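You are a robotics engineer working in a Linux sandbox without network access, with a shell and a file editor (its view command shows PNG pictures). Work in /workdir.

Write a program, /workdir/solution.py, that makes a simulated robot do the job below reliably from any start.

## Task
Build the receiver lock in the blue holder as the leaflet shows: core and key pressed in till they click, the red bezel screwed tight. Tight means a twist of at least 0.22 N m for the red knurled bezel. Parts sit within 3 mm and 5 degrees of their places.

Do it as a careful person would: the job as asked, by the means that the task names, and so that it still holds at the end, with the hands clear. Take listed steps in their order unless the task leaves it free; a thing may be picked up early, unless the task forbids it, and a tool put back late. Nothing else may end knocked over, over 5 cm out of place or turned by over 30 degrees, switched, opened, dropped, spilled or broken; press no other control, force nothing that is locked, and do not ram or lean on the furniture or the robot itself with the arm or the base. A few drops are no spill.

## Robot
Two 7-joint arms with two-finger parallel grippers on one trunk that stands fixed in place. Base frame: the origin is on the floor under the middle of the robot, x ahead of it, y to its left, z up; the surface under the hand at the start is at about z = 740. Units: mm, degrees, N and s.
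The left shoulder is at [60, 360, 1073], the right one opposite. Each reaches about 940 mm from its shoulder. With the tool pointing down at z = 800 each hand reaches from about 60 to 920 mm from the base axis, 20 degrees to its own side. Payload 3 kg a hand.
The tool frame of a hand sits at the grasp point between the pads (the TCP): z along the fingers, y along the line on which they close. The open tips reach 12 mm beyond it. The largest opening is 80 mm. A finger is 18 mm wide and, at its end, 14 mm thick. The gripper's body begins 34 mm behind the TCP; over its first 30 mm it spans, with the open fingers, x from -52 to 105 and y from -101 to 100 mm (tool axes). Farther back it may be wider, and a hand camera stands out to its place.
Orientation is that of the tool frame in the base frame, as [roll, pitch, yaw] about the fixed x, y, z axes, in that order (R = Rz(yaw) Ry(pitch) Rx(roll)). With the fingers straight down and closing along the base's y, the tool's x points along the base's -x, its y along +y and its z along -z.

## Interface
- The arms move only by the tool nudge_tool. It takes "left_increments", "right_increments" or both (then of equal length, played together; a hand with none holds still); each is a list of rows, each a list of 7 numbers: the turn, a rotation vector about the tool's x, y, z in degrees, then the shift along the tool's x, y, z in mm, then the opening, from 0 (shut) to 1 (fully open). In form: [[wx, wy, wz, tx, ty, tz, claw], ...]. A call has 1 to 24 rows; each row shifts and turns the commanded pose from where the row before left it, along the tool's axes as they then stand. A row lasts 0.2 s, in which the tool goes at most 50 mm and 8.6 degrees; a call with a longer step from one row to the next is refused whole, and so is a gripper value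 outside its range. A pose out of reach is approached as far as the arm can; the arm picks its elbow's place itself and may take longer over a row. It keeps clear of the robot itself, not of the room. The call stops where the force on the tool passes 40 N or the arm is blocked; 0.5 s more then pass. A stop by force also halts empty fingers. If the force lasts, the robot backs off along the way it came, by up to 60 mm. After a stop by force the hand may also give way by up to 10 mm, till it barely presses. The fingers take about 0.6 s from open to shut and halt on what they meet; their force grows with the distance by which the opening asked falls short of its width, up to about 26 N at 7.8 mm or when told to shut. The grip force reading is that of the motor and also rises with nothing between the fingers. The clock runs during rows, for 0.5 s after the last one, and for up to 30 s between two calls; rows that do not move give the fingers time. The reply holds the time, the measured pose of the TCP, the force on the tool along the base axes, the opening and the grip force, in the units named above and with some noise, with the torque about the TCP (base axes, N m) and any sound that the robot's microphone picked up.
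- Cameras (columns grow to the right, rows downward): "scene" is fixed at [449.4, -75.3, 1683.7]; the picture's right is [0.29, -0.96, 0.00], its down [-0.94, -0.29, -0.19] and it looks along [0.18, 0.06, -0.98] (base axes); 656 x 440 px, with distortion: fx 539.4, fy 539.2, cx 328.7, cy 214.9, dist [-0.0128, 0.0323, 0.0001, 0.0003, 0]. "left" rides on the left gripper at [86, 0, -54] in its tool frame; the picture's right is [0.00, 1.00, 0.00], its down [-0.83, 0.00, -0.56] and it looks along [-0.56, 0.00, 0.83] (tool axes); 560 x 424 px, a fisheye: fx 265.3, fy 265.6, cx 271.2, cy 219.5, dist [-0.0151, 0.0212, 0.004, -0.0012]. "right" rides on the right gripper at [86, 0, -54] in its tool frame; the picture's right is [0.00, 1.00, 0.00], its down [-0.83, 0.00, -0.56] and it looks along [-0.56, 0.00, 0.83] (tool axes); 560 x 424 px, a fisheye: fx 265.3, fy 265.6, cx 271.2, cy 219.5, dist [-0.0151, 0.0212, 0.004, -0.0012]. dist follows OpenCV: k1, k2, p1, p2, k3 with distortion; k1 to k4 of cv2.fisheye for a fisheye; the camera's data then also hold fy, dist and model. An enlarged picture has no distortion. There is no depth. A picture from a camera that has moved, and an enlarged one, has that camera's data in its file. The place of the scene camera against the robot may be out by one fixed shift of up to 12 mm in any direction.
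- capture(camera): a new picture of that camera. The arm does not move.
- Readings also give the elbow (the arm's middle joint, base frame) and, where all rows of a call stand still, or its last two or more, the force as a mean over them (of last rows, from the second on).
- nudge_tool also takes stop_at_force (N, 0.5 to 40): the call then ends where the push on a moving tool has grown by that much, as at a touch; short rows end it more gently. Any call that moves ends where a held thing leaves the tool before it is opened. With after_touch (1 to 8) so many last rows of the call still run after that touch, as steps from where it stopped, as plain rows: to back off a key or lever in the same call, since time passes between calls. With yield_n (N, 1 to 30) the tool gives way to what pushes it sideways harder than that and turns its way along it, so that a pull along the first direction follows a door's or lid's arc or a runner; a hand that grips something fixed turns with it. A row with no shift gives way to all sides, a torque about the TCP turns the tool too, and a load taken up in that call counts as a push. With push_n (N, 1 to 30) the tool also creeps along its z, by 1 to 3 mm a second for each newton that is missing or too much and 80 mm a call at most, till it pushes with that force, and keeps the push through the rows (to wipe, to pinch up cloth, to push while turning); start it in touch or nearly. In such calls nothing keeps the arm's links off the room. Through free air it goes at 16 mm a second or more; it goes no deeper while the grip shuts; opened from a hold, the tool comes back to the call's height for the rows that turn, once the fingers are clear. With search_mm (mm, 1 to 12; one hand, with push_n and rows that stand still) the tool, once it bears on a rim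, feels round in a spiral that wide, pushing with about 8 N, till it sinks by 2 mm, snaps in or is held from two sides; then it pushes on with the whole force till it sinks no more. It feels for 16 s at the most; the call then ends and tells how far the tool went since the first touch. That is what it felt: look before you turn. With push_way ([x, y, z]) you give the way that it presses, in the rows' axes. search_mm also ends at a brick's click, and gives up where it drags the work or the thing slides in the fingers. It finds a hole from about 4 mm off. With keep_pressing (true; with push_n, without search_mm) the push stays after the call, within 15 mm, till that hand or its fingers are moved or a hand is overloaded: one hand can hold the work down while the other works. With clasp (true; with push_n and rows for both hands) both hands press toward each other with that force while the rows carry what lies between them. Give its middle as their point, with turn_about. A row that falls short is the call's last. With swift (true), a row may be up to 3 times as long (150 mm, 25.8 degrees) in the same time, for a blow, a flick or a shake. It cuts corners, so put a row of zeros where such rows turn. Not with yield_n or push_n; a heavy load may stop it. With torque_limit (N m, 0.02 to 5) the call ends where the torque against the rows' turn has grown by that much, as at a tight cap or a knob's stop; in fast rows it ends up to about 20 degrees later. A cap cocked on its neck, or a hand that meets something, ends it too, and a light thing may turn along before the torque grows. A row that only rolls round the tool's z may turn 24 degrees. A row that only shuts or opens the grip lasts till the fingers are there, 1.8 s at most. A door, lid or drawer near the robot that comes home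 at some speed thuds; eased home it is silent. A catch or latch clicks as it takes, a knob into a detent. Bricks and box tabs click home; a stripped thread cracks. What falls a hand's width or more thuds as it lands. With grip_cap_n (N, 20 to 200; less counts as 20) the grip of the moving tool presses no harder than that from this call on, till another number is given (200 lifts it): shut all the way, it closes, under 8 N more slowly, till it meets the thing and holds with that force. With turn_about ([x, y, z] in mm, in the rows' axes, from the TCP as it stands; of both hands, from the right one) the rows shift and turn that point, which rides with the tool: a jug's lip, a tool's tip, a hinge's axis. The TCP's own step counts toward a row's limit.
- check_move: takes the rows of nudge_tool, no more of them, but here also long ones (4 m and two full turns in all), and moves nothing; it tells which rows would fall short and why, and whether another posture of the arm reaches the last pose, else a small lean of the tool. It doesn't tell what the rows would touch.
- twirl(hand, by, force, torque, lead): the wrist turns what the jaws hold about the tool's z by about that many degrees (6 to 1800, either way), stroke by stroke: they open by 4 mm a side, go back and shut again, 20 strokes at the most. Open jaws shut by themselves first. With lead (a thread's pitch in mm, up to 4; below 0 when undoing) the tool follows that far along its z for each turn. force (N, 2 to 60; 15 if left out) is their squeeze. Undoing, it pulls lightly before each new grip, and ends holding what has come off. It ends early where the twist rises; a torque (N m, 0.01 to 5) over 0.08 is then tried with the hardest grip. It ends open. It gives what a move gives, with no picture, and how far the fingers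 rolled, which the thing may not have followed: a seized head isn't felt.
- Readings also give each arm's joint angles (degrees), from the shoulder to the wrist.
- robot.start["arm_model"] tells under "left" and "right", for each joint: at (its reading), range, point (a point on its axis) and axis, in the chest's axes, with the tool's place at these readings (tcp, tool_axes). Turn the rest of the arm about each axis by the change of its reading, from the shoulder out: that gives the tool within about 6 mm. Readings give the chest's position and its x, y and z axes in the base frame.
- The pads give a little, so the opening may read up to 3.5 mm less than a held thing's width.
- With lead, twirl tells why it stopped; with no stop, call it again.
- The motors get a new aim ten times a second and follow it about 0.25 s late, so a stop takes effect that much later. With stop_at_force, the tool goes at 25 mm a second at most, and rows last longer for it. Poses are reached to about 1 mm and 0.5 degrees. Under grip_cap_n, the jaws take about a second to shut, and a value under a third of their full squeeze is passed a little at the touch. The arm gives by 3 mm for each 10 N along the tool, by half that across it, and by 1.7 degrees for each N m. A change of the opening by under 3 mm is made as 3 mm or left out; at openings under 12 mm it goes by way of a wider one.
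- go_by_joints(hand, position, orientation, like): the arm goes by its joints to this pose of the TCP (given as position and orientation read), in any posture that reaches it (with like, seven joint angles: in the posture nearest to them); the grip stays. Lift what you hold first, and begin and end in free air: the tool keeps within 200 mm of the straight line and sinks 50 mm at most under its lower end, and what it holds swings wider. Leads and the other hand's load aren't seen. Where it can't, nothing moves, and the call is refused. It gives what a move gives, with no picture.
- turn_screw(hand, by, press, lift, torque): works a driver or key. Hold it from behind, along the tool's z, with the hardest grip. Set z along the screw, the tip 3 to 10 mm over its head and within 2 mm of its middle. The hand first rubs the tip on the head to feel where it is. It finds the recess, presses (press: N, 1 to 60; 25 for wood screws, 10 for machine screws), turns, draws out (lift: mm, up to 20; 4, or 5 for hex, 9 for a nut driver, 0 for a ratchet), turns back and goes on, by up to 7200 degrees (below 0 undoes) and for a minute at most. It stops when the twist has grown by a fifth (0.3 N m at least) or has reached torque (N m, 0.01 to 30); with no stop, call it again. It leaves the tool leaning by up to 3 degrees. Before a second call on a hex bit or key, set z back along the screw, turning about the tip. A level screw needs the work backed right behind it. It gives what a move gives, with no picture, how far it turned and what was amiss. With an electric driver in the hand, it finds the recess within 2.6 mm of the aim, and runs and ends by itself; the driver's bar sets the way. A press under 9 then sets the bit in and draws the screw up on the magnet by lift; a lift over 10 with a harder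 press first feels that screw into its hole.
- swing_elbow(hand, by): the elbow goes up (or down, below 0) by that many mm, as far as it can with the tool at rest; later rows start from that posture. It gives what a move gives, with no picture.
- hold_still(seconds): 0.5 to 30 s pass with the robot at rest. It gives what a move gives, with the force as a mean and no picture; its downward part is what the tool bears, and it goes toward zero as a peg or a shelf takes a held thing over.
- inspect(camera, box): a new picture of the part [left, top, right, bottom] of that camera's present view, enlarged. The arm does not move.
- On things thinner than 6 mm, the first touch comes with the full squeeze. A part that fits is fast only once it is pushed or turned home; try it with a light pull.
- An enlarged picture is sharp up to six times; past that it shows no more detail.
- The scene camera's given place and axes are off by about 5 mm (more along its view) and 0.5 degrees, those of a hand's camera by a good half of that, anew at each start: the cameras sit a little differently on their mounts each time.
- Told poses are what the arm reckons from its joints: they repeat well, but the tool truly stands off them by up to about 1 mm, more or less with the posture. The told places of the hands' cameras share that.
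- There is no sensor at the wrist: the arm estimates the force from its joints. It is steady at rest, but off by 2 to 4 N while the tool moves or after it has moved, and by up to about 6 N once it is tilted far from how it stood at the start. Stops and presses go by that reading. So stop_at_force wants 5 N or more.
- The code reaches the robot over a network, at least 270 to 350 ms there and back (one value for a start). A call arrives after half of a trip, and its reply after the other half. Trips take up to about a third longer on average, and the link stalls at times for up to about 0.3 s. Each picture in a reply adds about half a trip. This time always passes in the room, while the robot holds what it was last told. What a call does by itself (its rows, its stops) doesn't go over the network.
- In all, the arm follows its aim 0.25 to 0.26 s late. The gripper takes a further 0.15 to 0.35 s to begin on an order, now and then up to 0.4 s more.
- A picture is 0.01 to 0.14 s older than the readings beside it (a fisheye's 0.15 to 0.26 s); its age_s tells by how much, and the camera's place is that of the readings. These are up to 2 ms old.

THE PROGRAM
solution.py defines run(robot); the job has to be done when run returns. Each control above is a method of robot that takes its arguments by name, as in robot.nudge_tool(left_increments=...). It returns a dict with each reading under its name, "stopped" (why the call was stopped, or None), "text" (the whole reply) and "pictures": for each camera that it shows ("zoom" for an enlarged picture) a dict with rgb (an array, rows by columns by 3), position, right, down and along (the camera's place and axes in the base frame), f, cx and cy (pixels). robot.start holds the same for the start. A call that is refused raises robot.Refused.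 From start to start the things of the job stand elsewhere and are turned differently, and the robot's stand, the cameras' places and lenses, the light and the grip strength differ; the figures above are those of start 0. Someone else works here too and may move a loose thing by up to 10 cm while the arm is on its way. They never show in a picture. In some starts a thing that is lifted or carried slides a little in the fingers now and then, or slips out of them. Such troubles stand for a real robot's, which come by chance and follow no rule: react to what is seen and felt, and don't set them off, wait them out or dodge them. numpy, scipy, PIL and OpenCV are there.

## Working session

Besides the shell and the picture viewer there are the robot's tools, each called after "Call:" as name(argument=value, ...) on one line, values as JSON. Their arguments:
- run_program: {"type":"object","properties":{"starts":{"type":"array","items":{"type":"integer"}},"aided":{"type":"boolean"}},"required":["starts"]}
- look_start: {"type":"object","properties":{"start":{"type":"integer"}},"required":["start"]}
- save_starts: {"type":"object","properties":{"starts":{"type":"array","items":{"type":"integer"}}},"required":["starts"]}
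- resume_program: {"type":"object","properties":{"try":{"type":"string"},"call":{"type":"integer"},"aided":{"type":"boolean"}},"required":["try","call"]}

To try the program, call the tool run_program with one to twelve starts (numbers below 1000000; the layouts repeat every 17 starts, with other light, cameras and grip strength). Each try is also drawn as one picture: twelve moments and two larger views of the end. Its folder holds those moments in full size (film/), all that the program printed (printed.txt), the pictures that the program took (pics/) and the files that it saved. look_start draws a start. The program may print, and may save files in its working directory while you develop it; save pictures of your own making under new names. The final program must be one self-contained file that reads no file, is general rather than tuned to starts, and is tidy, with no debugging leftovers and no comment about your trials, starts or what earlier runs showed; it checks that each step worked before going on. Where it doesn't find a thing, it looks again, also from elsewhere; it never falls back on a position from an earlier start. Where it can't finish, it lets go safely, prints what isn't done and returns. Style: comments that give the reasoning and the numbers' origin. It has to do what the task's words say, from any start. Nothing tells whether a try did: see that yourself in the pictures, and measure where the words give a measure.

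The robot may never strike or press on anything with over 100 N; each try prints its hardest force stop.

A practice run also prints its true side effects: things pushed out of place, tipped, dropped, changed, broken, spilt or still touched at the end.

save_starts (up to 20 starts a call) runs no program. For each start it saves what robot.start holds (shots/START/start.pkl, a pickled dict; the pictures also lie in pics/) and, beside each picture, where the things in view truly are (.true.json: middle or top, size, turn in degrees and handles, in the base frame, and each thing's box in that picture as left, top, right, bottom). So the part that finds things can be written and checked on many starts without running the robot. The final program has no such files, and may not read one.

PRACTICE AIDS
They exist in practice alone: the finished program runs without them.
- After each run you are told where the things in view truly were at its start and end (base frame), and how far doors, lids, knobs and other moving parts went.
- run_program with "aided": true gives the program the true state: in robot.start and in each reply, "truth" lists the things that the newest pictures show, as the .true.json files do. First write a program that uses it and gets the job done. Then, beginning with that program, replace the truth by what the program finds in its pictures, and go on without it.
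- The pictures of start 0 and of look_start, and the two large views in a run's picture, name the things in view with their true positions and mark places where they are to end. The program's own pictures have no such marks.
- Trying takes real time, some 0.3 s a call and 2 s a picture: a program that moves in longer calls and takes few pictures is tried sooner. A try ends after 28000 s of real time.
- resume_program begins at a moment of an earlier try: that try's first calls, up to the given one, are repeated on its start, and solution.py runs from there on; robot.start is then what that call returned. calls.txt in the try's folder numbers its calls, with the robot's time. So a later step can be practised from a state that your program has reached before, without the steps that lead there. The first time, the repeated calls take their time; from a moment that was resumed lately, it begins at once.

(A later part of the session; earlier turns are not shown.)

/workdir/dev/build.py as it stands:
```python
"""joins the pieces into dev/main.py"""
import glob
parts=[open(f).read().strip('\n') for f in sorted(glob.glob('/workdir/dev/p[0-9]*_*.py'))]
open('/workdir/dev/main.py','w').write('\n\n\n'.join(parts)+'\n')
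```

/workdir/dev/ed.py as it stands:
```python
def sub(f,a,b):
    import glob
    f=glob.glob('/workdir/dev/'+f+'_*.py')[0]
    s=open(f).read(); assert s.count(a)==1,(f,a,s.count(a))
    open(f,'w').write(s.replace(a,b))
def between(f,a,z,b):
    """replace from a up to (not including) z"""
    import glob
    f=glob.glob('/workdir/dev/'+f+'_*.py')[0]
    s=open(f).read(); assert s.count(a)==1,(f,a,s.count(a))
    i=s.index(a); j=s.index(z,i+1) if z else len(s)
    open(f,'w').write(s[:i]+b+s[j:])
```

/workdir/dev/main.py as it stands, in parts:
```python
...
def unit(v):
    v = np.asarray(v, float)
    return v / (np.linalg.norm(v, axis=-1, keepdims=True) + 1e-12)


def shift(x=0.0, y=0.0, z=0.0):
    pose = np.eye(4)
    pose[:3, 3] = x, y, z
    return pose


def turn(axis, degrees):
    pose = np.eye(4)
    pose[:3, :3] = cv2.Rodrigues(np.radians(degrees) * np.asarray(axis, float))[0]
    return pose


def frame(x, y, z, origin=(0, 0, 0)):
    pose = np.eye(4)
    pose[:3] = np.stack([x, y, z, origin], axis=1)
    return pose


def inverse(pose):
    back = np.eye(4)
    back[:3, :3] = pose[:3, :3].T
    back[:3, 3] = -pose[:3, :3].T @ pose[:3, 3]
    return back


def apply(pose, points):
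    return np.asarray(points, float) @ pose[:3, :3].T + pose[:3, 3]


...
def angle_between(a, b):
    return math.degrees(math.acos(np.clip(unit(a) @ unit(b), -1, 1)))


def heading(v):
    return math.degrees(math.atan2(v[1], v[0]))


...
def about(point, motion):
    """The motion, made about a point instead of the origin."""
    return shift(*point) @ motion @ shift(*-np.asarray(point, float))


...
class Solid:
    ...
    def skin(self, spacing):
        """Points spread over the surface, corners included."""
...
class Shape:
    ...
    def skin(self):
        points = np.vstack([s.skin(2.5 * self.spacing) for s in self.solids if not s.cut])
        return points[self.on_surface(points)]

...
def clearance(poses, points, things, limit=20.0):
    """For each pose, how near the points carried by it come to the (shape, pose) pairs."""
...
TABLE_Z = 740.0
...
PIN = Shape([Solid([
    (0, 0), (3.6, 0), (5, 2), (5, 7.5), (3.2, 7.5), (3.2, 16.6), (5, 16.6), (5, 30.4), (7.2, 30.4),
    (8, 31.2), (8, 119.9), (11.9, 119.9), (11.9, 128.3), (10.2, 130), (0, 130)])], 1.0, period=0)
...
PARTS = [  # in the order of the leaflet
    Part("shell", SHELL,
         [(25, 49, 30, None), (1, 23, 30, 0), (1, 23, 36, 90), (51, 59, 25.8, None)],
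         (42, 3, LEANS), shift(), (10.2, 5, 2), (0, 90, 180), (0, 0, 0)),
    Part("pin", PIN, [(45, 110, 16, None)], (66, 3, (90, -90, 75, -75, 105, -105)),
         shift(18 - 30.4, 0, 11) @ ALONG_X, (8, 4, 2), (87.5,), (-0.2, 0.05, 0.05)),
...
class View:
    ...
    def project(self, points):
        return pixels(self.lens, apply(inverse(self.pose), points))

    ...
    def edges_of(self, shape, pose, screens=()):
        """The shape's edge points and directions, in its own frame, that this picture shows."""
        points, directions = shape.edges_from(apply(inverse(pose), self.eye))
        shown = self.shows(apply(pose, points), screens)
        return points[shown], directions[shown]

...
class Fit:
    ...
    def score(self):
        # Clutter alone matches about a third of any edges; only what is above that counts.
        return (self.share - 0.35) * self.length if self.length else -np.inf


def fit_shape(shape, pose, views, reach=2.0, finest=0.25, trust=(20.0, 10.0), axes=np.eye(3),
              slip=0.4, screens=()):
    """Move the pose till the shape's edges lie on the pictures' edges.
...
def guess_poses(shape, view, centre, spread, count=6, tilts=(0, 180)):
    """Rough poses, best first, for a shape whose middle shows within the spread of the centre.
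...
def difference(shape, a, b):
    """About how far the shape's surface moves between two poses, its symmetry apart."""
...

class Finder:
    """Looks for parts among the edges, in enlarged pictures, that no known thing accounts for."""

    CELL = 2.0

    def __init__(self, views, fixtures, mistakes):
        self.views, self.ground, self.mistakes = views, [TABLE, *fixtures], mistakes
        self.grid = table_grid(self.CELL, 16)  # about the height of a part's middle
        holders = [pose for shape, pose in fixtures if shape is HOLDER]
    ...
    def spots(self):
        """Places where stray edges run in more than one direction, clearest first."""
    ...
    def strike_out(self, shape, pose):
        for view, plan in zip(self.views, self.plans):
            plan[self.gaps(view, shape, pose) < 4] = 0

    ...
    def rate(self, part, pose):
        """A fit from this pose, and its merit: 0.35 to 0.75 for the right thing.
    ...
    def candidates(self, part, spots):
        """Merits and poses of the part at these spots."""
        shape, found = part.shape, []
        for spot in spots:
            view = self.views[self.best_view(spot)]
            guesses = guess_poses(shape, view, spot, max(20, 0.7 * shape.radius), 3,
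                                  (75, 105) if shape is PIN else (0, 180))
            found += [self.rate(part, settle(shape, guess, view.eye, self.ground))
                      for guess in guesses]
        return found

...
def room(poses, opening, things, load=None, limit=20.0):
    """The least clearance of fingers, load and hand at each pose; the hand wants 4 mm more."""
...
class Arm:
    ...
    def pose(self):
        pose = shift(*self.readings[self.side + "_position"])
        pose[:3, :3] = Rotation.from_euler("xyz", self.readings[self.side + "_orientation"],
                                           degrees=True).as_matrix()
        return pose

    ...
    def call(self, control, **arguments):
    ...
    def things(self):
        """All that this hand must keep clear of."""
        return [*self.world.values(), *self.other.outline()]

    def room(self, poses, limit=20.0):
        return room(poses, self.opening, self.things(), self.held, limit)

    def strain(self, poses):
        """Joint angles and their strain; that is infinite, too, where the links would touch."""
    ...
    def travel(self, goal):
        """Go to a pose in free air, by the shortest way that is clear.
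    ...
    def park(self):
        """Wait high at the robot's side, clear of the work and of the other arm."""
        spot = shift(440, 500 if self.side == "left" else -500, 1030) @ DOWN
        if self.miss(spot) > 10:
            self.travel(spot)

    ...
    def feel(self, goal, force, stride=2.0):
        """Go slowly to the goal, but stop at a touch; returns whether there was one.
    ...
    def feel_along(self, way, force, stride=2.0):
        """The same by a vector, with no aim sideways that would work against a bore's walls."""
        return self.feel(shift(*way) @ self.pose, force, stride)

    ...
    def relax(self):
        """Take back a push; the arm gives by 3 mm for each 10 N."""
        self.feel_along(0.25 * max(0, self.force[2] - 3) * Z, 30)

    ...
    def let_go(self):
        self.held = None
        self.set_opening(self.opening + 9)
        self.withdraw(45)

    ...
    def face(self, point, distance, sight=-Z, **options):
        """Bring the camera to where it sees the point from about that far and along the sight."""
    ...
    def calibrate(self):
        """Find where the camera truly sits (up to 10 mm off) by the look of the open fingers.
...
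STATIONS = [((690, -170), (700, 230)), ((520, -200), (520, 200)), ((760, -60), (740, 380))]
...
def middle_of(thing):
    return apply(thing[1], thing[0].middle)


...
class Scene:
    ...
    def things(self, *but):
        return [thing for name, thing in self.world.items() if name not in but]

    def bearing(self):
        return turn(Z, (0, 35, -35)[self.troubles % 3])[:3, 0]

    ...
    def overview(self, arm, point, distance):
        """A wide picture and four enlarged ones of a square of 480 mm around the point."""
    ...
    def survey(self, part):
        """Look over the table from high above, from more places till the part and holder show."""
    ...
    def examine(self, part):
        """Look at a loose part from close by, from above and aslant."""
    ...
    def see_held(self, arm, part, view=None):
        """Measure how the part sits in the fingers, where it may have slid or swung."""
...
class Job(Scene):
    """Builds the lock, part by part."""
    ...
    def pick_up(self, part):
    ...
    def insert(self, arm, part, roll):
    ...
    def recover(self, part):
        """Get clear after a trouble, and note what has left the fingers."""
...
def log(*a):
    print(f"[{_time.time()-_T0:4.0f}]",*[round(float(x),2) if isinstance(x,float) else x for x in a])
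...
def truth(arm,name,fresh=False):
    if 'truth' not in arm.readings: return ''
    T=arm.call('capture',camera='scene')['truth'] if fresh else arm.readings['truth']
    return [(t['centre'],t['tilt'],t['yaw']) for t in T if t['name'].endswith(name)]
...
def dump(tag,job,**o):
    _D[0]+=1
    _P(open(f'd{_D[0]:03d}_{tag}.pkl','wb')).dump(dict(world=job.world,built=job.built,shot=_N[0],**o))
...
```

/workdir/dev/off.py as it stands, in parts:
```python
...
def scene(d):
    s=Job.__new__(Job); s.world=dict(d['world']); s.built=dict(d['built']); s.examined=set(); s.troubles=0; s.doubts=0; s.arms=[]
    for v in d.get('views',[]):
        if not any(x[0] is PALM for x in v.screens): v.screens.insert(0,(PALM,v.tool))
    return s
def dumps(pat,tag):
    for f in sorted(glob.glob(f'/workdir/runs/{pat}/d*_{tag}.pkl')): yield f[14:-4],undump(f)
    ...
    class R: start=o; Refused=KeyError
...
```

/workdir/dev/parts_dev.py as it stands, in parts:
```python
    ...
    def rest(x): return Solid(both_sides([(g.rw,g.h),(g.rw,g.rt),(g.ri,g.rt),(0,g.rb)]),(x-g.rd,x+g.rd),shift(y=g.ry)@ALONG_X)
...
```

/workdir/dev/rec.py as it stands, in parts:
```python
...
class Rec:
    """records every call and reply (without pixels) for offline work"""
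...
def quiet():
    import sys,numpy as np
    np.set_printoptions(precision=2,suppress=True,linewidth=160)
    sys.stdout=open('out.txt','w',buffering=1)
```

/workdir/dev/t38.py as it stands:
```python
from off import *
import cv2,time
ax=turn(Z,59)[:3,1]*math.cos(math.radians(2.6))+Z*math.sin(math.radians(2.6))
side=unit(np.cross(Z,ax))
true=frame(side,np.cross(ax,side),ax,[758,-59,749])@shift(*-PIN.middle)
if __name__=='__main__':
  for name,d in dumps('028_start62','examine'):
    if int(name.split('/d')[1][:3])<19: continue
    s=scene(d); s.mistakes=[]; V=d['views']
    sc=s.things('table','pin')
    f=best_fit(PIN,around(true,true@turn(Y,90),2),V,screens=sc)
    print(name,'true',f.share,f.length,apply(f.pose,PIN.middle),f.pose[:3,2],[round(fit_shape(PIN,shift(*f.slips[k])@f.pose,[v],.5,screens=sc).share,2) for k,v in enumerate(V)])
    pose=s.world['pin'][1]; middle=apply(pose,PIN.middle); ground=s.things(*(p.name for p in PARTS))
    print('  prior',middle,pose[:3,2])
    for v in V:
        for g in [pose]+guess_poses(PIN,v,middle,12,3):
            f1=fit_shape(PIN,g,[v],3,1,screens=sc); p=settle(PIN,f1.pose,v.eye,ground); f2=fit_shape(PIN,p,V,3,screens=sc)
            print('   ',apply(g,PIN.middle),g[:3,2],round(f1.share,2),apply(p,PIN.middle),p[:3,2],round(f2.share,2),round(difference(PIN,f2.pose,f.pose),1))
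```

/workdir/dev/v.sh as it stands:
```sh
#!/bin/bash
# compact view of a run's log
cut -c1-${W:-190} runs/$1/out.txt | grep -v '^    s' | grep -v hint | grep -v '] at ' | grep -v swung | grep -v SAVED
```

View /workdir/tmp/m.png

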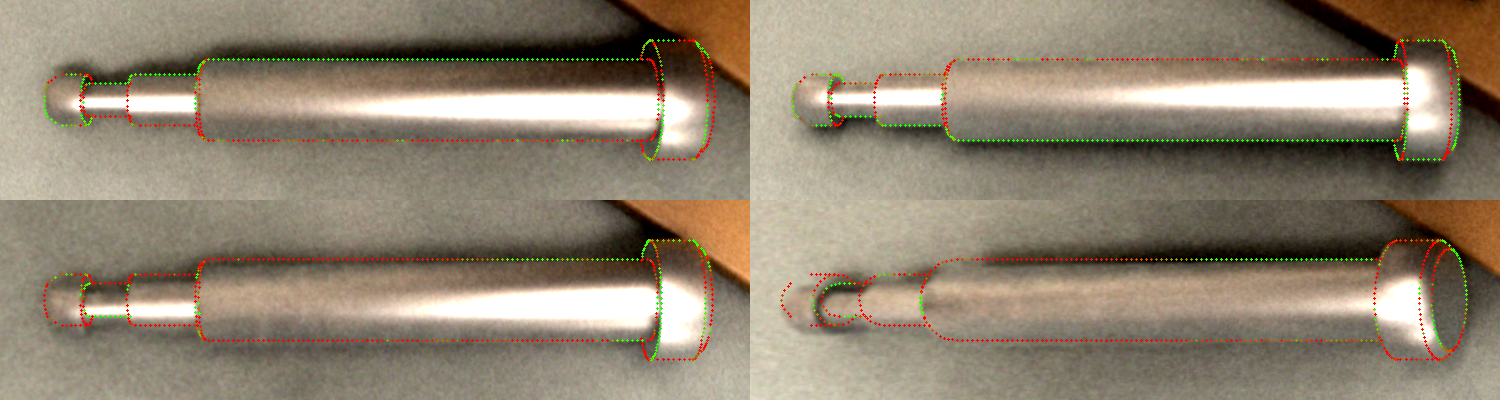

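```bash
cd /workdir/dev; cat > e6.py <<'E'
from ed import *
sub('p3','''        return (self.share - 0.35) * self.length if self.length else -np.inf
''','''        # Fits that stay under that are ranked by their share, lest the least visible one win.
        return (self.share - 0.35) * (self.length if self.share > 0.35 else 100)
''')
sub('p4','''class Finder:''','''def lay(part, pose):
    """The pose, turned about the part's middle to the nearest lean at which the part can rest."""
    lean = angle_between(pose[:3, 2], Z)
    change = min((stance - lean for stance in part.stances), key=abs)
    return about(apply(pose, part.shape.middle), turn(unit(np.cross(Z, pose[:3, 2])), change)) @ pose


class Finder:''')
between('p4','''            guesses = guess_poses(shape, view, spot, max(20, 0.7''','''            found += [self.rate(''','''            if shape is PIN:  # its spots are its ends
                guesses = [lay(part, guess)
                           for guess in guess_poses(shape, view, spot, shape.radius, 4, (90, 90))]
            else:
                guesses = guess_poses(shape, view, spot, max(20, 0.7 * shape.radius), 3)
''')
E
python3 e6.py; python3 build.py; cat > t40.py <<'E'
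from t38 import *
part=PARTS[1]
for name,d in list(dumps('028_start62','survey'))[1:int(sys.argv[1])]:
    if len(d['tiles'])>8: continue
    s=scene(d); t=time.time()
    loose=[p for p in PARTS if p.name not in s.built]
    F=Finder(d['tiles'],s.things('table',*(p.name for p in loose)),[])
    m,p=F.rate(part,true)
    for q in loose:
        if q is not part: F.strike_out(*s.world[q.name])
    sp=F.spots(); C=sorted(F.candidates(part,sp),key=lambda e:-e[0])
    print(name[-11:],'true %.2f'%m,round(difference(PIN,p,true),1),'spots',len(sp),[(round(float(m),2),int(difference(PIN,p,true))) for m,p in C[:6]],round(time.time()-t,1))
E
python3 t40.py 40
```

```text
d017_survey true 0.23 4.7 spots 7 [(0.26, 8), (0.26, 9), (0.17, 145), (0.13, 171), (0.11, 310), (0.1, 394)] 3.1
d020_survey true 0.23 5.8 spots 9 [(0.3, 6), (0.27, 17), (0.24, 148), (0.2, 11), (0.13, 313), (0.1, 276)] 2.4
d023_survey true 0.26 3.9 spots 9 [(0.25, 227), (0.23, 7), (0.23, 7), (0.22, 6), (0.2, 254), (0.19, 205)] 2.5
d029_survey true 0.21 4.7 spots 10 [(0.23, 5), (0.22, 5), (0.17, 143), (0.15, 149), (0.13, 170), (0.13, 309)] 2.6
d035_survey true 0.22 4.9 spots 10 [(0.27, 6), (0.24, 7), (0.24, 7), (0.2, 148), (0.19, 149), (0.18, 201)] 2.7
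d041_survey true 0.22 4.3 spots 6 [(0.28, 5), (0.27, 7), (0.18, 146), (0.15, 173), (0.11, 300), (0.05, 243)] 2.0
d047_survey true 0.17 5.3 spots 11 [(0.16, 6), (0.16, 6), (0.13, 151), (0.12, 221), (0.12, 278), (0.12, 8)] 2.7
d053_survey true 0.40 7.4 spots 9 [(0.28, 7), (0.28, 9), (0.28, 9), (0.21, 143), (0.2, 151), (0.17, 172)] 2.4
d059_survey true 0.29 5.2 spots 8 [(0.3, 5), (0.3, 5), (0.29, 6), (0.23, 148), (0.18, 145), (0.16, 172)] 2.3
d065_survey true 0.20 2.8 spots 17 [(0.2, 223), (0.19, 7), (0.19, 7), (0.19, 7), (0.17, 279), (0.14, 151)] 3.7
d071_survey true 0.26 6.6 spots 9 [(0.31, 5), (0.31, 5), (0.22, 149), (0.16, 173), (0.13, 229), (0.12, 274)] 2.5
d074_survey true 0.18 5.9 spots 10 [(0.22, 6), (0.22, 6), (0.16, 152), (0.15, 147), (0.11, 229), (0.11, 258)] 2.5
d080_survey true 0.15 6.6 spots 7 [(0.18, 228), (0.16, 8), (0.13, 151), (0.13, 151), (0.12, 10), (0.11, 280)] 2.1
```

```bash
cd /workdir/dev; cat > e7.py <<'E'
from ed import *
between('p7','''        middle = middle_of(self.world[part.name])
        arm = self.arms[int''','''            arm.face(middle, 150''','''        middle, axis = middle_of(self.world[part.name]), self.world[part.name][1][:3, 2]
        arm = self.arms[int(middle[1] > 0)]
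        arm.other.park()
        views, sights = [], (-Z, 0.75 * self.bearing() - Z)
        if part.shape is PIN:  # it mirrors the table; only from the side its shadow sets it off
            sights = [side * np.cross(axis, Z) + 0.3 * (self.bearing() - X) - Z
                      for side in (-0.7, 0.7)]
        for sight in sights:
''')
E
python3 e7.py; python3 build.py; cat > x5.py <<'E'
"""put the pin on the table at random places; collect survey, examine, aim and held pictures"""
import main,traceback
from main import *
from rec import Rec,quiet
def true_pose(arm,old):
    (c,tilt,yaw),=truth(arm,'pin',True)
    a=turn(Z,yaw)[:3,1]; a=a*np.sign(a@old[:3,2]); a=a*math.sin(math.radians(tilt))+Z*abs(math.cos(math.radians(tilt)))
    s=unit(np.cross(Z,a)); return frame(s,np.cross(a,s),a,c)@shift(*-PIN.middle)
def go(robot):
    quiet(); robot=Rec(robot); job=Job(robot); part=PARTS[1]
    rnd=np.random.default_rng(int(sum(robot.start['right_position'])*10))
    try:
        for a in job.arms: a.calibrate()
        job.survey(part); job.examine(part); job.pick_up(part)
        def aim(part,views):
            dump('x_aim',job,views=views,true=job.world['pin'][1]); return job.world['pin'][1]
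        job.see_again=aim
        for n in range(3):
          try:
            arm=next((a for a in job.arms if a.held),None)
            if arm:
                try: job.see_held(arm,part)
                except Trouble as e: print('HELD',e)
                held=arm.held[1]; things=job.things('table')
                for _ in range(400):
                    a=turn(Z,rnd.uniform(0,360))[:3,0]; now=(arm.pose@held)
                    pose=turn(Z,heading(a)-heading(now[:3,2]))@lay(part,now)
                    m=apply(pose,PIN.middle); pose=shift(rnd.uniform(480,830)-m[0],rnd.uniform(-300,400)-m[1],750.2-m[2])@pose
                    tool=pose@inverse(held)
                    if 2<clearance(pose,PIN.skin[::8],things,limit=60)[0] and arm.strain([tool,shift(z=40)@tool])[1].max()<1 and room(tool,arm.opening+12,things)[0]>4: break
                arm.other.park(); arm.travel(shift(z=30)@tool); arm.feel(shift(z=4)@tool,8,stride=3); arm.feel_along(-6*Z,6,stride=.7); arm.relax()
                old=arm.pose@held; arm.let_go(); arm.call('hold_still',seconds=4)
            arm=job.arms[0]; true=true_pose(arm,old); log('PLACED',apply(true,PIN.middle),true[:3,2])
            job.world['pin']=(PIN,true); tiles=[]
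            for arm,st in zip(job.arms,STATIONS[0]): tiles+=job.overview(arm,np.array([*st,TABLE_Z]),430)[1:]
            true=true_pose(arm,true); dump('x_survey',job,tiles=tiles,true=true)
            job.world['pin']=(PIN,shift(*rnd.normal(0,4,2))@about(apply(true,PIN.middle),turn(Z,rnd.normal(0,3)))@true)
            job.locate=lambda part,views: dump('x_examine',job,views=views,true=true_pose(arm,true))
            job.examine(part); old=true=true_pose(arm,true); job.world['pin']=(PIN,true)
            job.examined|={p.name for p in PARTS}; job.pick_up(part); job.troubles+=1
          except Trouble as e: print('TROUBLE',e); job.recover(part)
        arm=next((a for a in job.arms if a.held),None)
        if arm: job.see_held(arm,part)
    except Exception: print(traceback.format_exc())
E
cat > ../solution.py <<'E'
import sys; sys.path.insert(0,'/workdir/dev')
from x5 import go
def run(robot): go(robot)
E
```

```text
(no output)
```

Call:
run_program(starts=[62,50,51,55,57,61], aided=true)

```text
start 62: the program ran to its end; ended at 296 s after 130 calls; force stops 0; side effects: none; picture: runs/029_start62/film.png
truly, at the start (base frame, mm): blue lock holder middle [711.0, -180.0, 756.0], turned 131.0 degrees; chrome lock shell middle [807.0, -33.0, 775.0], turned -65.0 degrees; long steel pin middle [793.0, 112.0, 765.0], turned 3.0 degrees; dark plunger middle [743.0, 162.0, 759.0], turned -153.0 degrees; brass barrel middle [703.0, 224.0, 762.0], turned -177.0 degrees; rubber boot middle [659.0, 217.0, 762.0], turned 82.0 degrees; black faced core middle [717.0, 44.0, 758.0], turned -25.0 degrees; red knurled bezel middle [668.0, 125.0, 756.0], turned 94.0 degrees; orange key middle [651.0, 30.0, 775.0], turned -90.0 degrees; receiver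 parts board middle [715.0, 105.0, 752.0], turned -90.0 degrees
truly, at the end (base frame, mm): blue lock holder middle [711.0, -180.0, 756.0], turned 131.0 degrees; chrome lock shell middle [807.0, -33.0, 775.0], turned -65.0 degrees; long steel pin middle [528.0, -141.0, 750.0], turned -40.0 degrees; dark plunger middle [743.0, 162.0, 759.0], turned -153.0 degrees; brass barrel middle [703.0, 224.0, 762.0], turned -177.0 degrees; rubber boot middle [659.0, 217.0, 762.0], turned 82.0 degrees; black faced core middle [717.0, 44.0, 758.0], turned -25.0 degrees; red knurled bezel middle [668.0, 125.0, 756.0], turned 94.0 degrees; orange key middle [651.0, 30.0, 775.0], turned -90.0 degrees; receiver parts board middle [715.0, 105.0, 752.0], turned -90.0 degrees; receiver lock leaflet middle [962.0, -43.0, 873.0], turned -88.0 degrees

start 50: the program ran to its end; ended at 376 s after 161 calls; force stops 0; side effects: none; picture: runs/029_start50/film.png
truly, at the start (base frame, mm): blue lock holder middle [681.0, -28.0, 756.0], turned -140.0 degrees; chrome lock shell middle [696.0, 371.0, 779.0], turned 89.0 degrees; long steel pin middle [793.0, 270.0, 765.0], turned 5.0 degrees; dark plunger middle [679.0, 143.0, 759.0], turned 98.0 degrees; brass barrel middle [632.0, 405.0, 750.0], turned -174.0 degrees; rubber boot middle [690.0, 230.0, 762.0], turned -46.0 degrees; black faced core middle [651.0, 116.0, 748.0], turned -47.0 degrees; red knurled bezel middle [790.0, 167.0, 756.0], turned -127.0 degrees; orange key middle [657.0, 179.0, 775.0], turned -86.0 degrees; receiver parts board middle [715.0, 258.0, 752.0], turned -86.0 degrees
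truly, at the end (base frame, mm): blue lock holder middle [681.0, -28.0, 756.0], turned -140.0 degrees; chrome lock shell middle [696.0, 371.0, 779.0], turned 89.0 degrees; long steel pin middle [547.0, 207.0, 750.0], turned 152.0 degrees; dark plunger middle [679.0, 143.0, 759.0], turned 98.0 degrees; brass barrel middle [632.0, 405.0, 750.0], turned -174.0 degrees; rubber boot middle [690.0, 230.0, 762.0], turned -46.0 degrees; black faced core middle [651.0, 116.0, 748.0], turned -47.0 degrees; red knurled bezel middle [789.0, 167.0, 756.0], turned -127.0 degrees; orange key middle [654.0, 179.0, 775.0], turned -86.0 degrees; receiver parts board middle [715.0, 258.0, 752.0], turned -86.0 degrees; green t-shirt middle [663.0, -547.0, 781.0], its own corners (two of the hem, then the upper outer ends) [[794.0, -548.0, 743.0], [647.0, -571.0, 742.0], [759.0, -442.0, 741.0], [748.0, -614.0, 741.0]], the middle of its top edge [532.0, -521.0, 748.0], 13% lying open; receiver lock leaflet middle [959.0, 50.0, 873.0], turned -92.0 degrees

start 51: the program ran to its end; ended at 352 s after 156 calls; force stops 0; side effects: none; picture: runs/029_start51/film.png
truly, at the start (base frame, mm): blue lock holder middle [632.0, -125.0, 756.0], turned -170.0 degrees; chrome lock shell middle [692.0, 272.0, 779.0], turned -14.0 degrees; long steel pin middle [725.0, 163.0, 765.0], turned -5.0 degrees; dark plunger middle [779.0, 163.0, 750.0], turned -93.0 degrees; brass barrel middle [635.0, 104.0, 762.0], turned -9.0 degrees; rubber boot middle [603.0, 270.0, 762.0], turned -8.0 degrees; black faced core middle [609.0, 67.0, 758.0], turned -22.0 degrees; red knurled bezel middle [582.0, 164.0, 756.0], turned -95.0 degrees; orange key middle [577.0, 94.0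, 775.0], turned -95.0 degrees; receiver parts board middle [647.0, 163.0, 752.0], turned -95.0 degrees; receiver lock leaflet middle [910.0, -45.0, 873.0], turned -90.0 degrees
truly, at the end (base frame, mm): blue lock holder middle [632.0, -125.0, 756.0], turned -170.0 degrees; chrome lock shell middle [692.0, 272.0, 779.0], turned -14.0 degrees; long steel pin middle [714.0, 367.0, 749.0], turned -57.0 degrees; dark plunger middle [779.0, 163.0, 750.0], turned -93.0 degrees; brass barrel middle [635.0, 104.0, 762.0], turned -9.0 degrees; rubber boot middle [603.0, 270.0, 762.0], turned -8.0 degrees; black faced core middle [609.0, 67.0, 758.0], turned -22.0 degrees; red knurled bezel middle [582.0, 164.0, 756.0], turned -95.0 degrees; orange key middle [577.0, 94.0, 775.0], turned -95.0 degrees; receiver parts board middle [647.0, 163.0, 752.0], turned -95.0 degrees; green t-shirt middle [613.0, -647.0, 781.0], its own corners (two of the hem, then the upper outer ends) [[744.0, -648.0, 743.0], [597.0, -671.0, 742.0], [710.0, -542.0, 741.0], [698.0, -713.0, 741.0]], the middle of its top edge [483.0, -621.0, 748.0], 13% lying open

start 55: the program ran to its end; ended at 322 s after 154 calls; force stops 0; side effects: none; picture: runs/029_start55/film.png
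truly, at the start (base frame, mm): blue lock holder middle [638.0, -205.0, 756.0], turned 18.0 degrees; chrome lock shell middle [704.0, 1.0, 779.0], turned 153.0 degrees; long steel pin middle [720.0, 109.0, 765.0], turned -5.0 degrees; dark plunger middle [763.0, 200.0, 759.0], turned -24.0 degrees; brass barrel middle [717.0, 246.0, 750.0], turned 162.0 degrees; rubber boot middle [603.0, 213.0, 762.0], turned -159.0 degrees; black faced core middle [650.0, 212.0, 758.0], turned -151.0 degrees; red knurled bezel middle [631.0, 92.0, 756.0], turned 123.0 degrees; orange key middle [569.0, 47.0, 775.0], turned -98.0 degrees; receiver parts board middle [642.0, 113.0, 752.0], turned -98.0 degrees; receiver lock leaflet middle [913.0, -106.0, 873.0], turned -92.0 degrees
truly, at the end (base frame, mm): blue lock holder middle [638.0, -205.0, 756.0], turned 18.0 degrees; chrome lock shell middle [704.0, 1.0, 779.0], turned 153.0 degrees; long steel pin middle [812.0, 298.0, 749.0], turned -116.0 degrees; dark plunger middle [763.0, 200.0, 759.0], turned -24.0 degrees; brass barrel middle [717.0, 246.0, 750.0], turned 162.0 degrees; rubber boot middle [603.0, 213.0, 762.0], turned -159.0 degrees; black faced core middle [650.0, 212.0, 758.0], turned -151.0 degrees; red knurled bezel middle [631.0, 92.0, 756.0], turned 123.0 degrees; orange key middle [569.0, 47.0, 775.0], turned -98.0 degrees; receiver parts board middle [642.0, 113.0, 752.0], turned -98.0 degrees; green t-shirt middle [613.0, -697.0, 781.0], its own corners (two of the hem, then the upper outer ends) [[744.0, -698.0, 743.0], [597.0, -721.0, 742.0], [709.0, -592.0, 741.0], [698.0, -764.0, 741.0]], the middle of its top edge [482.0, -671.0, 748.0], 13% lying open; receiver lock leaflet middle [913.0,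 -106.0, 873.0], turned -92.0 degrees

start 57: the program ran to its end; ended at 391 s after 161 calls; force stops 0; side effects: none; picture: runs/029_start57/film.png
truly, at the start (base frame, mm): blue lock holder middle [622.0, -81.0, 756.0], turned -17.0 degrees; chrome lock shell middle [580.0, 210.0, 779.0], turned 101.0 degrees; long steel pin middle [743.0, 212.0, 765.0], turned 2.0 degrees; dark plunger middle [619.0, 305.0, 759.0], turned 130.0 degrees; brass barrel middle [757.0, 98.0, 762.0], turned 18.0 degrees; rubber boot middle [691.0, 72.0, 758.0], turned -104.0 degrees; black faced core middle [727.0, 353.0, 748.0], turned 68.0 degrees; red knurled bezel middle [635.0, 129.0, 756.0], turned 10.0 degrees; orange key middle [601.0, 130.0, 775.0], turned -90.0 degrees; receiver lock leaflet middle [917.0, -1.0, 873.0], turned -91.0 degrees; receiver parts board middle [665.0, 205.0, 752.0], turned -90.0 degrees
truly, at the end (base frame, mm): blue lock holder middle [691.0, -26.0, 756.0], turned -32.0 degrees; chrome lock shell middle [580.0, 210.0, 779.0], turned 101.0 degrees; long steel pin middle [498.0, -191.0, 749.0], turned 25.0 degrees; dark plunger middle [619.0, 305.0, 759.0], turned 130.0 degrees; brass barrel middle [757.0, 98.0, 762.0], turned 18.0 degrees; rubber boot middle [691.0, 72.0, 758.0], turned -104.0 degrees; black faced core middle [727.0, 353.0, 748.0], turned 68.0 degrees; red knurled bezel middle [635.0, 129.0, 756.0], turned 10.0 degrees; orange key middle [601.0, 130.0, 775.0], turned -90.0 degrees; green t-shirt middle [613.0, -597.0, 781.0], its own corners (two of the hem, then the upper outer ends) [[744.0, -598.0, 743.0], [597.0, -621.0, 742.0], [709.0, -492.0, 741.0], [698.0, -664.0, 741.0]], the middle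 of its top edge [482.0, -571.0, 748.0], 13% lying open; receiver parts board middle [665.0, 205.0, 752.0], turned -90.0 degrees

start 61: the program ran to its end; ended at 425 s after 172 calls; force stops 0; side effects: receiver pin is still touched; picture: runs/029_start61/film.png
truly, at the start (base frame, mm): blue lock holder middle [732.0, -124.0, 756.0], turned -50.0 degrees; chrome lock shell middle [851.0, 274.0, 779.0], turned -158.0 degrees; long steel pin middle [843.0, 162.0, 765.0], turned 1.0 degrees; dark plunger middle [733.0, 131.0, 759.0], turned 160.0 degrees; brass barrel middle [732.0, 66.0, 762.0], turned 85.0 degrees; rubber boot middle [709.0, 250.0, 762.0], turned 39.0 degrees; black faced core middle [662.0, 177.0, 758.0], turned 9.0 degrees; red knurled bezel middle [822.0, 42.0, 756.0], turned -171.0 degrees; orange key middle [701.0, 80.0, 775.0], turned -90.0 degrees; receiver parts board middle [765.0, 155.0, 752.0], turned -90.0 degrees
truly, at the end (base frame, mm): blue lock holder middle [732.0, -124.0, 756.0], turned -50.0 degrees; chrome lock shell middle [851.0, 274.0, 779.0], turned -158.0 degrees; long steel pin middle [482.0, 366.0, 779.0], turned -15.0 degrees; dark plunger middle [733.0, 131.0, 759.0], turned 159.0 degrees; brass barrel middle [732.0, 66.0, 762.0], turned 85.0 degrees; rubber boot middle [709.0, 250.0, 762.0], turned 39.0 degrees; black faced core middle [662.0, 177.0, 758.0], turned 9.0 degrees; red knurled bezel middle [822.0, 42.0, 756.0], turned -171.0 degrees; orange key middle [701.0, 80.0, 775.0], turned -90.0 degrees; receiver parts board middle [765.0, 155.0, 752.0], turned -90.0 degrees; green t-shirt middle [713.0, -647.0, 781.0], its own corners (two of the hem, then the upper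 outer ends) [[844.0, -648.0, 743.0], [697.0, -671.0, 742.0], [809.0, -542.0, 741.0], [798.0, -714.0, 741.0]], the middle of its top edge [582.0, -621.0, 748.0], 13% lying open
```

```bash
cd /workdir; for s in 62 50 51 55 57 61; do echo == $s; W=130 dev/v.sh 029_start$s | grep -E "PLACED|TROUBLE|HELD|held|pick|Error|closed|examined|SLID|call"; done
```

```text
== 62
[ 174] examined pin 0.51 [792.8  111.32 765.36] [ 0. -1.  0.]
[ 174] pick pin left 2.38 21.0 [ 1.18  2.65 66.78] [-0.39 -0.88 -0.26]
[ 199] closed 0 15.4 31.0 [-0.9 -0.7  4.2]
[ 204] held 0.6 0.6 [ 0.18 -0.11 -0.37] [ 0.01  0.32 -0.56] 15.4 31.2
[ 222] call nudge_tool left 103.0 None stopped in row 4 (left hand): the force on the tool changed by as much as was asked; the co
[ 231] PLACED [542. 302. 749.] [-0.88  0.47  0.05]
[ 352] pick pin left 1.16 26 [ 0.    5.99 90.06] [-0.   -1.   -0.05]
[ 386] closed 0 15.4 30.9 [-0.7 -0.9  0.8]
[ 392] held 0.47 0.39 [ 0.48 -0.   -1.39] [ 0.    0.03 -0.12] 15.4 31.2
[ 410] call nudge_tool left 203.9 None stopped in row 10 (left hand): the force on the tool changed by as much as was asked; the c
[ 420] PLACED [ 533. -138.  749.] [0.67 0.74 0.05]
[ 561] pick pin right 1.13 26 [ 0.    5.99 90.06] [-0.   -1.   -0.05]
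[ 594] closed 0 15.4 30.8 [ 0.9 -1.1  0.8]
[ 600] held 0.36 0.3 [ 0.3   0.19 -0.86] [-0.    1.28  0.5 ] 15.4 31.0
[ 603] call nudge_tool right 295.7 None stopped in row 4 (right hand): the held thing left the tool; the commanded pose is now the
TROUBLE stopped in row 4 (right hand): the held thing left the tool; the commanded pose is now the measured one
== 50
[ 170] examined pin 0.56 [792.63 270.16 765.45] [ 0.07 -1.   -0.  ]
[ 181] examined bezel 0.81 [789.21 166.53 756.86] [0.01 0.   1.  ]
[ 181] pick pin left 1.02 26 [-1.73  2.32 65.22] [ 0.58 -0.77  0.26]
[ 203] closed 0 15.5 23.9 [0.4 1.8 0.4]
[ 209] held 0.55 0.55 [ 0.47 -0.01 -0.63] [ 0.    0.19 -0.21] 15.5 23.9
[ 228] call nudge_tool left 115.8 None stopped in row 9 (left hand): the force on the tool changed by as much as was asked; the co
[ 237] PLACED [547. 207. 750.] [-0.47 -0.88  0.05]
[ 404] pick pin left 1.22 26 [ 0.    3.   89.91] [-0.   -1.   -0.05]
[ 442] closed 0 0.0 18.7 [-1.2  1.5  0.6]
TROUBLE the fingers didn't close on the pin
[ 447] PLACED [547. 207. 750.] [-0.47 -0.88  0.05]
[ 596] pick pin left 1.39 26 [ 0.    5.99 90.06] [-0.   -1.   -0.05]
[ 630] closed 0 0.0 18.9 [-0.3  1.4 -0.1]
TROUBLE the fingers didn't close on the pin
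[ 635] PLACED [547. 207. 750.] [-0.47 -0.88  0.05]
[ 705] pick pin left 1.28 26 [ 0.    3.   89.91] [-0.   -1.   -0.05]
[ 738] closed 0 0.0 18.6 [-0.6 -0.6  2.6]
TROUBLE the fingers didn't close on the pin
== 51
[ 176] examined pin 0.57 [725.37 162.88 765.19] [-0.09 -1.   -0.  ]
[ 177] pick pin left 0.01 26 [ 1.41  2.65 66.  ] [-0.47 -0.88 -0.  ]
[ 198] closed 0 15.3 28.5 [-0.2 -2.3 -0.5]
[ 202] held 0.64 0.64 [-0.39  0.02 -0.05] [0.   0.03 0.11] 15.3 29.2
[ 224] PLACED [714. 367. 749.] [0.84 0.54 0.05]
[ 345] pick pin left 2.06 26 [ 0.    3.   89.91] [-0.   -1.   -0.05]
[ 381] closed 0 0.0 21.4 [-1.  -1.7 -0.1]
TROUBLE the fingers didn't close on the pin
[ 385] PLACED [714. 367. 749.] [0.84 0.54 0.05]
[ 456] pick pin left 1.39 26 [ 0.    5.99 90.06] [-0.   -1.   -0.05]
[ 495] closed 0 0.0 21.8 [-1.4 -2.5  0.7]
TROUBLE the fingers didn't close on the pin
[ 499] PLACED [714. 367. 749.] [0.84 0.54 0.05]
[ 596] pick pin left 1.31 26 [ 0.    5.99 90.06] [-0.   -1.   -0.05]
[ 630] closed 0 0.0 22.5 [ 1.2 -2.9  0. ]
TROUBLE the fingers didn't close on the pin
== 55
[ 206] examined pin 0.41 [720.16 108.21 765.91] [-0.14 -0.99 -0.  ]
[ 206] pick pin left 0.8 26 [-2.28  1.95 66.  ] [ 0.76 -0.65 -0.  ]
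[ 226] closed 0 15.2 25.9 [-0.7  1.2  0.6]
[ 231] held 0.59 0.58 [-0.28 -0.01 -0.29] [-0.    0.7  -0.06] 15.2 26.1
[ 243] call nudge_tool left 104.6 None stopped in row 10 (left hand): the force on the tool changed by as much as was asked; the c
[ 253] PLACED [812. 298. 749.] [ 0.9  -0.44  0.05]
[ 332] pick pin left 1.29 26 [ 0.    5.93 88.81] [-0.   -0.99  0.16]
[ 358] closed 0 0.0 18.8 [0.2 1.  0.9]
TROUBLE the fingers didn't close on the pin
[ 362] PLACED [812. 298. 749.] [ 0.9  -0.44  0.05]
[ 420] pick pin left 1.65 26 [ 0.    5.93 88.81] [-0.   -0.99  0.16]
[ 452] closed 0 0.0 21.1 [-0.2  0.3  1. ]
TROUBLE the fingers didn't close on the pin
[ 457] PLACED [812. 298. 749.] [ 0.9  -0.44  0.05]
[ 515] pick pin left 1.46 26 [ 0.    5.93 88.81] [-0.   -0.99  0.16]
[ 539] closed 0 0.0 20.4 [0.4 1.  0.9]
TROUBLE the fingers didn't close on the pin
== 57
[ 201] examined pin 0.35 [743.13 212.37 765.57] [-0. -1.  0.]
[ 201] pick pin left 0.15 26 [ 0.14  3.   66.  ] [-0.05 -1.   -0.  ]
[ 225] closed 0 15.4 25.2 [ 0.3 -2.  -0.2]
[ 230] held 0.42 0.38 [ 0.19  0.19 -0.18] [-0.    0.05  0.03] 15.4 25.3
[ 250] call nudge_tool left 117.0 None stopped in row 10 (left hand): the force on the tool changed by as much as was asked; the c
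[ 259] PLACED [ 498. -191.  749.] [-0.42  0.91  0.05]
[ 452] pick pin left 2.07 26 [ 0.    3.   89.91] [-0.   -1.   -0.05]
[ 494] closed 0 0.0 19.0 [0.9 0.7 0.1]
TROUBLE the fingers didn't close on the pin
[ 498] PLACED [ 498. -191.  749.] [-0.42  0.91  0.05]
[ 619] pick pin right 2.09 26 [ 0.    3.   89.91] [-0.   -1.   -0.05]
[ 653] closed 0 0.0 19.5 [-0.3  0.   2. ]
TROUBLE the fingers didn't close on the pin
[ 657] PLACED [ 498. -191.  749.] [-0.42  0.91  0.05]
[ 742] pick pin left 2.09 26 [ 0.    3.   89.91] [-0.   -1.   -0.05]
[ 779] closed 0 0.0 20.2 [ 2.4  0.6 -1.1]
TROUBLE the fingers didn't close on the pin
== 61
[ 146] examined pin 0.47 [842.55 161.32 766.04] [ 0. -1.  0.]
[ 197] pick pin left 3.21 26 [-0.82  2.89 89.75] [ 0.27 -0.96 -0.  ]
[ 237] closed 0 14.9 44.1 [ 0.1  1.5 -0.2]
[ 243] held 0.54 0.44 [ 0.17  0.2  -0.9 ] [0.   0.54 0.33] 14.9 43.7
[ 261] call nudge_tool left 132.6 None stopped in row 7 (left hand): the force on the tool changed by as much as was asked; the co
[ 271] PLACED [581. -60. 750.] [0.84 0.54 0.05]
[ 422] pick pin left 1.22 26 [ 0.    3.   89.91] [-0.   -1.   -0.05]
[ 462] closed 0 14.9 43.6 [0.5 1.5 1.5]
[ 468] held 0.43 0.34 [-0.15 -0.01  0.18] [ 0.    0.36 -0.01] 14.9 44.1
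[ 479] call nudge_tool left 236.5 None stopped in row 9 (left hand): the force on the tool changed by as much as was asked; the co
[ 488] PLACED [522. 124. 749.] [0.1  0.99 0.05]
[ 605] pick pin left 1.13 26 [ 0.    5.99 90.06] [-0.   -1.   -0.05]
[ 640] closed 0 15.3 44.1 [0.4 1.7 1.8]
[ 645] held 0.46 0.46 [-0.54  0.03 -1.32] [ 0.   -0.78 -0.01] 15.3 44.0
[ 656] call nudge_tool left 334.9 None stopped in row 9 (left hand): the force on the tool changed by as much as was asked; the co
[ 665] PLACED [482. 365. 749.] [0.29 0.95 0.05]
[ 747] pick pin left 2.1 26 [ 0.    3.   89.91] [-0.   -1.   -0.05]
[ 782] closed 0 14.9 43.8 [0.5 0.6 0.7]
[ 786] held 0.42 0.33 [-0.13  0.19 -0.62] [-0.    0.3   0.27] 14.9 43.8
```

```bash
cd /workdir/dev; cat > t41.py <<'E'
from off import *
import cv2
ims=[]
for name,d in dumps('029_*','x_examine'):
    for v in d['views']:
        im=(255*(v.rgb[...,::-1]/255.)**0.7).astype(np.uint8)
        P,T=v.edges_of(PIN,d['true'])
        for u in v.project(apply(d['true'],P))[::4]: cv2.circle(im,(int(u[0]),int(u[1])),2,(0,255,0),-1)
        im=cv2.resize(im,(200,200),interpolation=cv2.INTER_AREA); cv2.putText(im,name[9:16],(2,12),0,.45,(0,255,255)); ims.append(im)
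while len(ims)%6: ims.append(ims[0]*0)
cv2.imwrite('/workdir/tmp/m.png',np.vstack([np.hstack(ims[k:k+6]) for k in range(0,len(ims),6)]))
E
python3 t41.py
```

```text
(no output)
```

View /workdir/tmp/m.png

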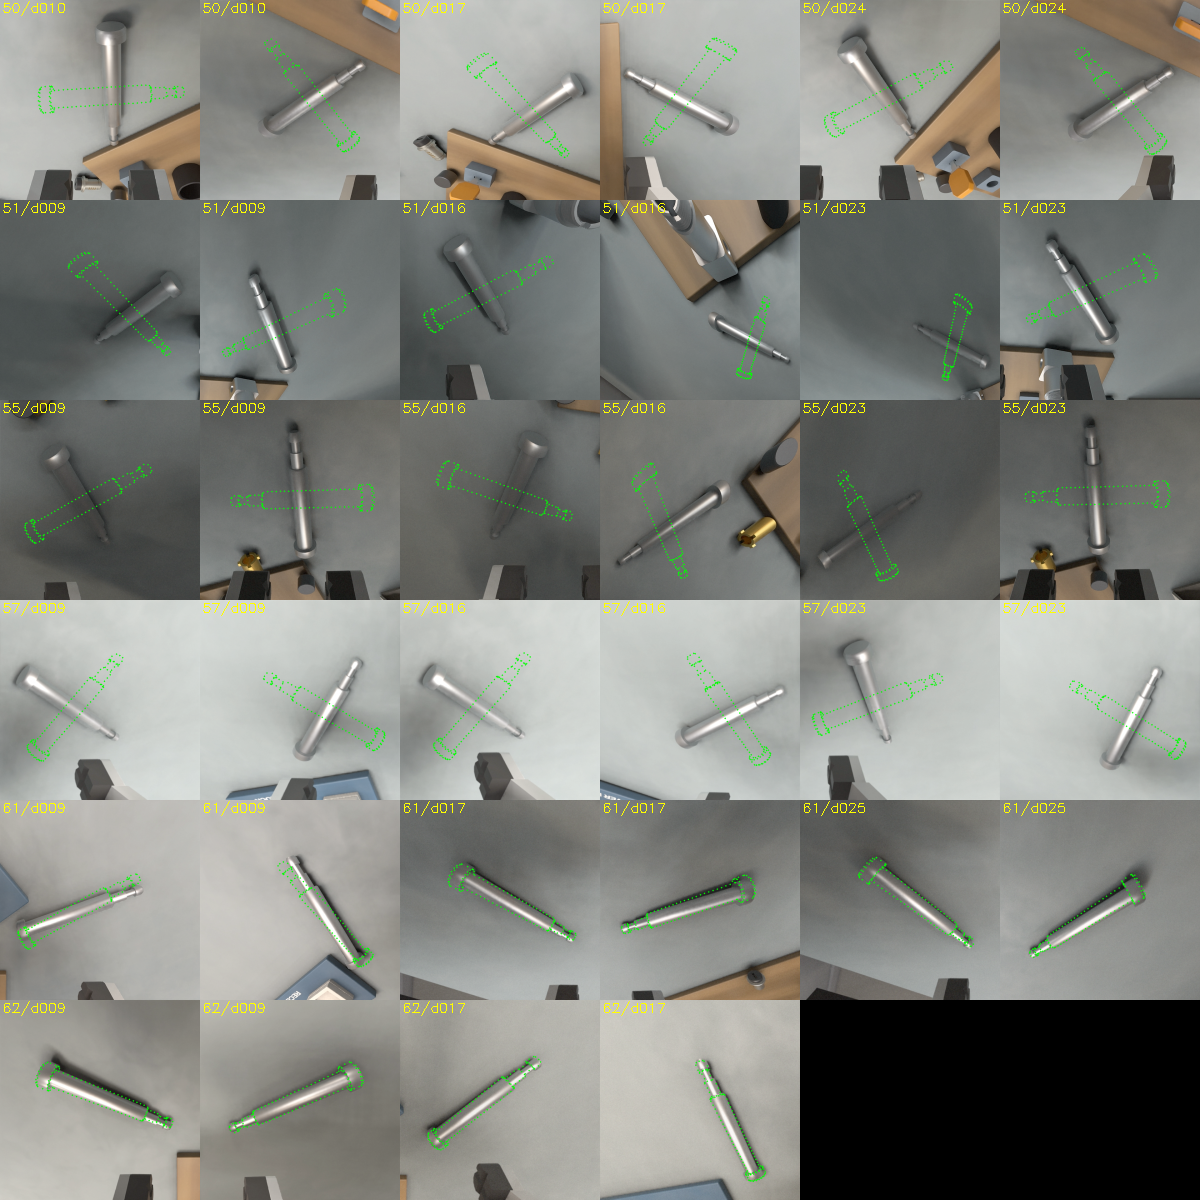

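```bash
cd /workdir/dev; cat > t42.py <<'E'
from off import *
import cv2,pickle
ims=[];R={}
def lying(c,h):
    a=turn(Z,h)[:3,0]*math.cos(.045)+Z*math.sin(.045); s=unit(np.cross(Z,a)); return frame(s,np.cross(a,s),a,c)@shift(*-PIN.middle)
L=list(dumps('029_*','x_examine'))+[(n,d) for n,d in dumps('028_start62','examine') if int(n.split('/d')[1][:3])>=19]
for name,d in L:
    c=apply(d['true'],PIN.middle) if 'true' in d else np.array([758,-59,749.]); c[2]=749.6
    f=max((fit_shape(PIN,lying(c,h),d['views'],2,.7,trust=((.3,.3,2),(1,1,.3)),slip=.7) for h in range(0,360,4)),key=lambda f:f.share)
    R[name]=f.pose
    for v in d['views']:
        im=(255*(v.rgb[...,::-1]/255.)**0.7).astype(np.uint8)
        P,T=v.edges_of(PIN,f.pose)
        for u in v.project(apply(f.pose,P))[::4]: cv2.circle(im,(int(u[0]),int(u[1])),2,(0,255,0),-1)
        im=cv2.resize(im,(170,170),interpolation=cv2.INTER_AREA); cv2.putText(im,name[9:16]+' %.2f'%f.share,(2,12),0,.45,(0,255,255)); ims.append(im)
pickle.dump(R,open('/workdir/tmp/pinref.pkl','wb'))
while len(ims)%8: ims.append(ims[0]*0)
cv2.imwrite('/workdir/tmp/m.png',np.vstack([np.hstack(ims[k:k+8]) for k in range(0,len(ims),8)]))
E
time python3 t42.py
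```

```text
real	0m35.937s
user	0m36.144s
sys	0m0.148s
```

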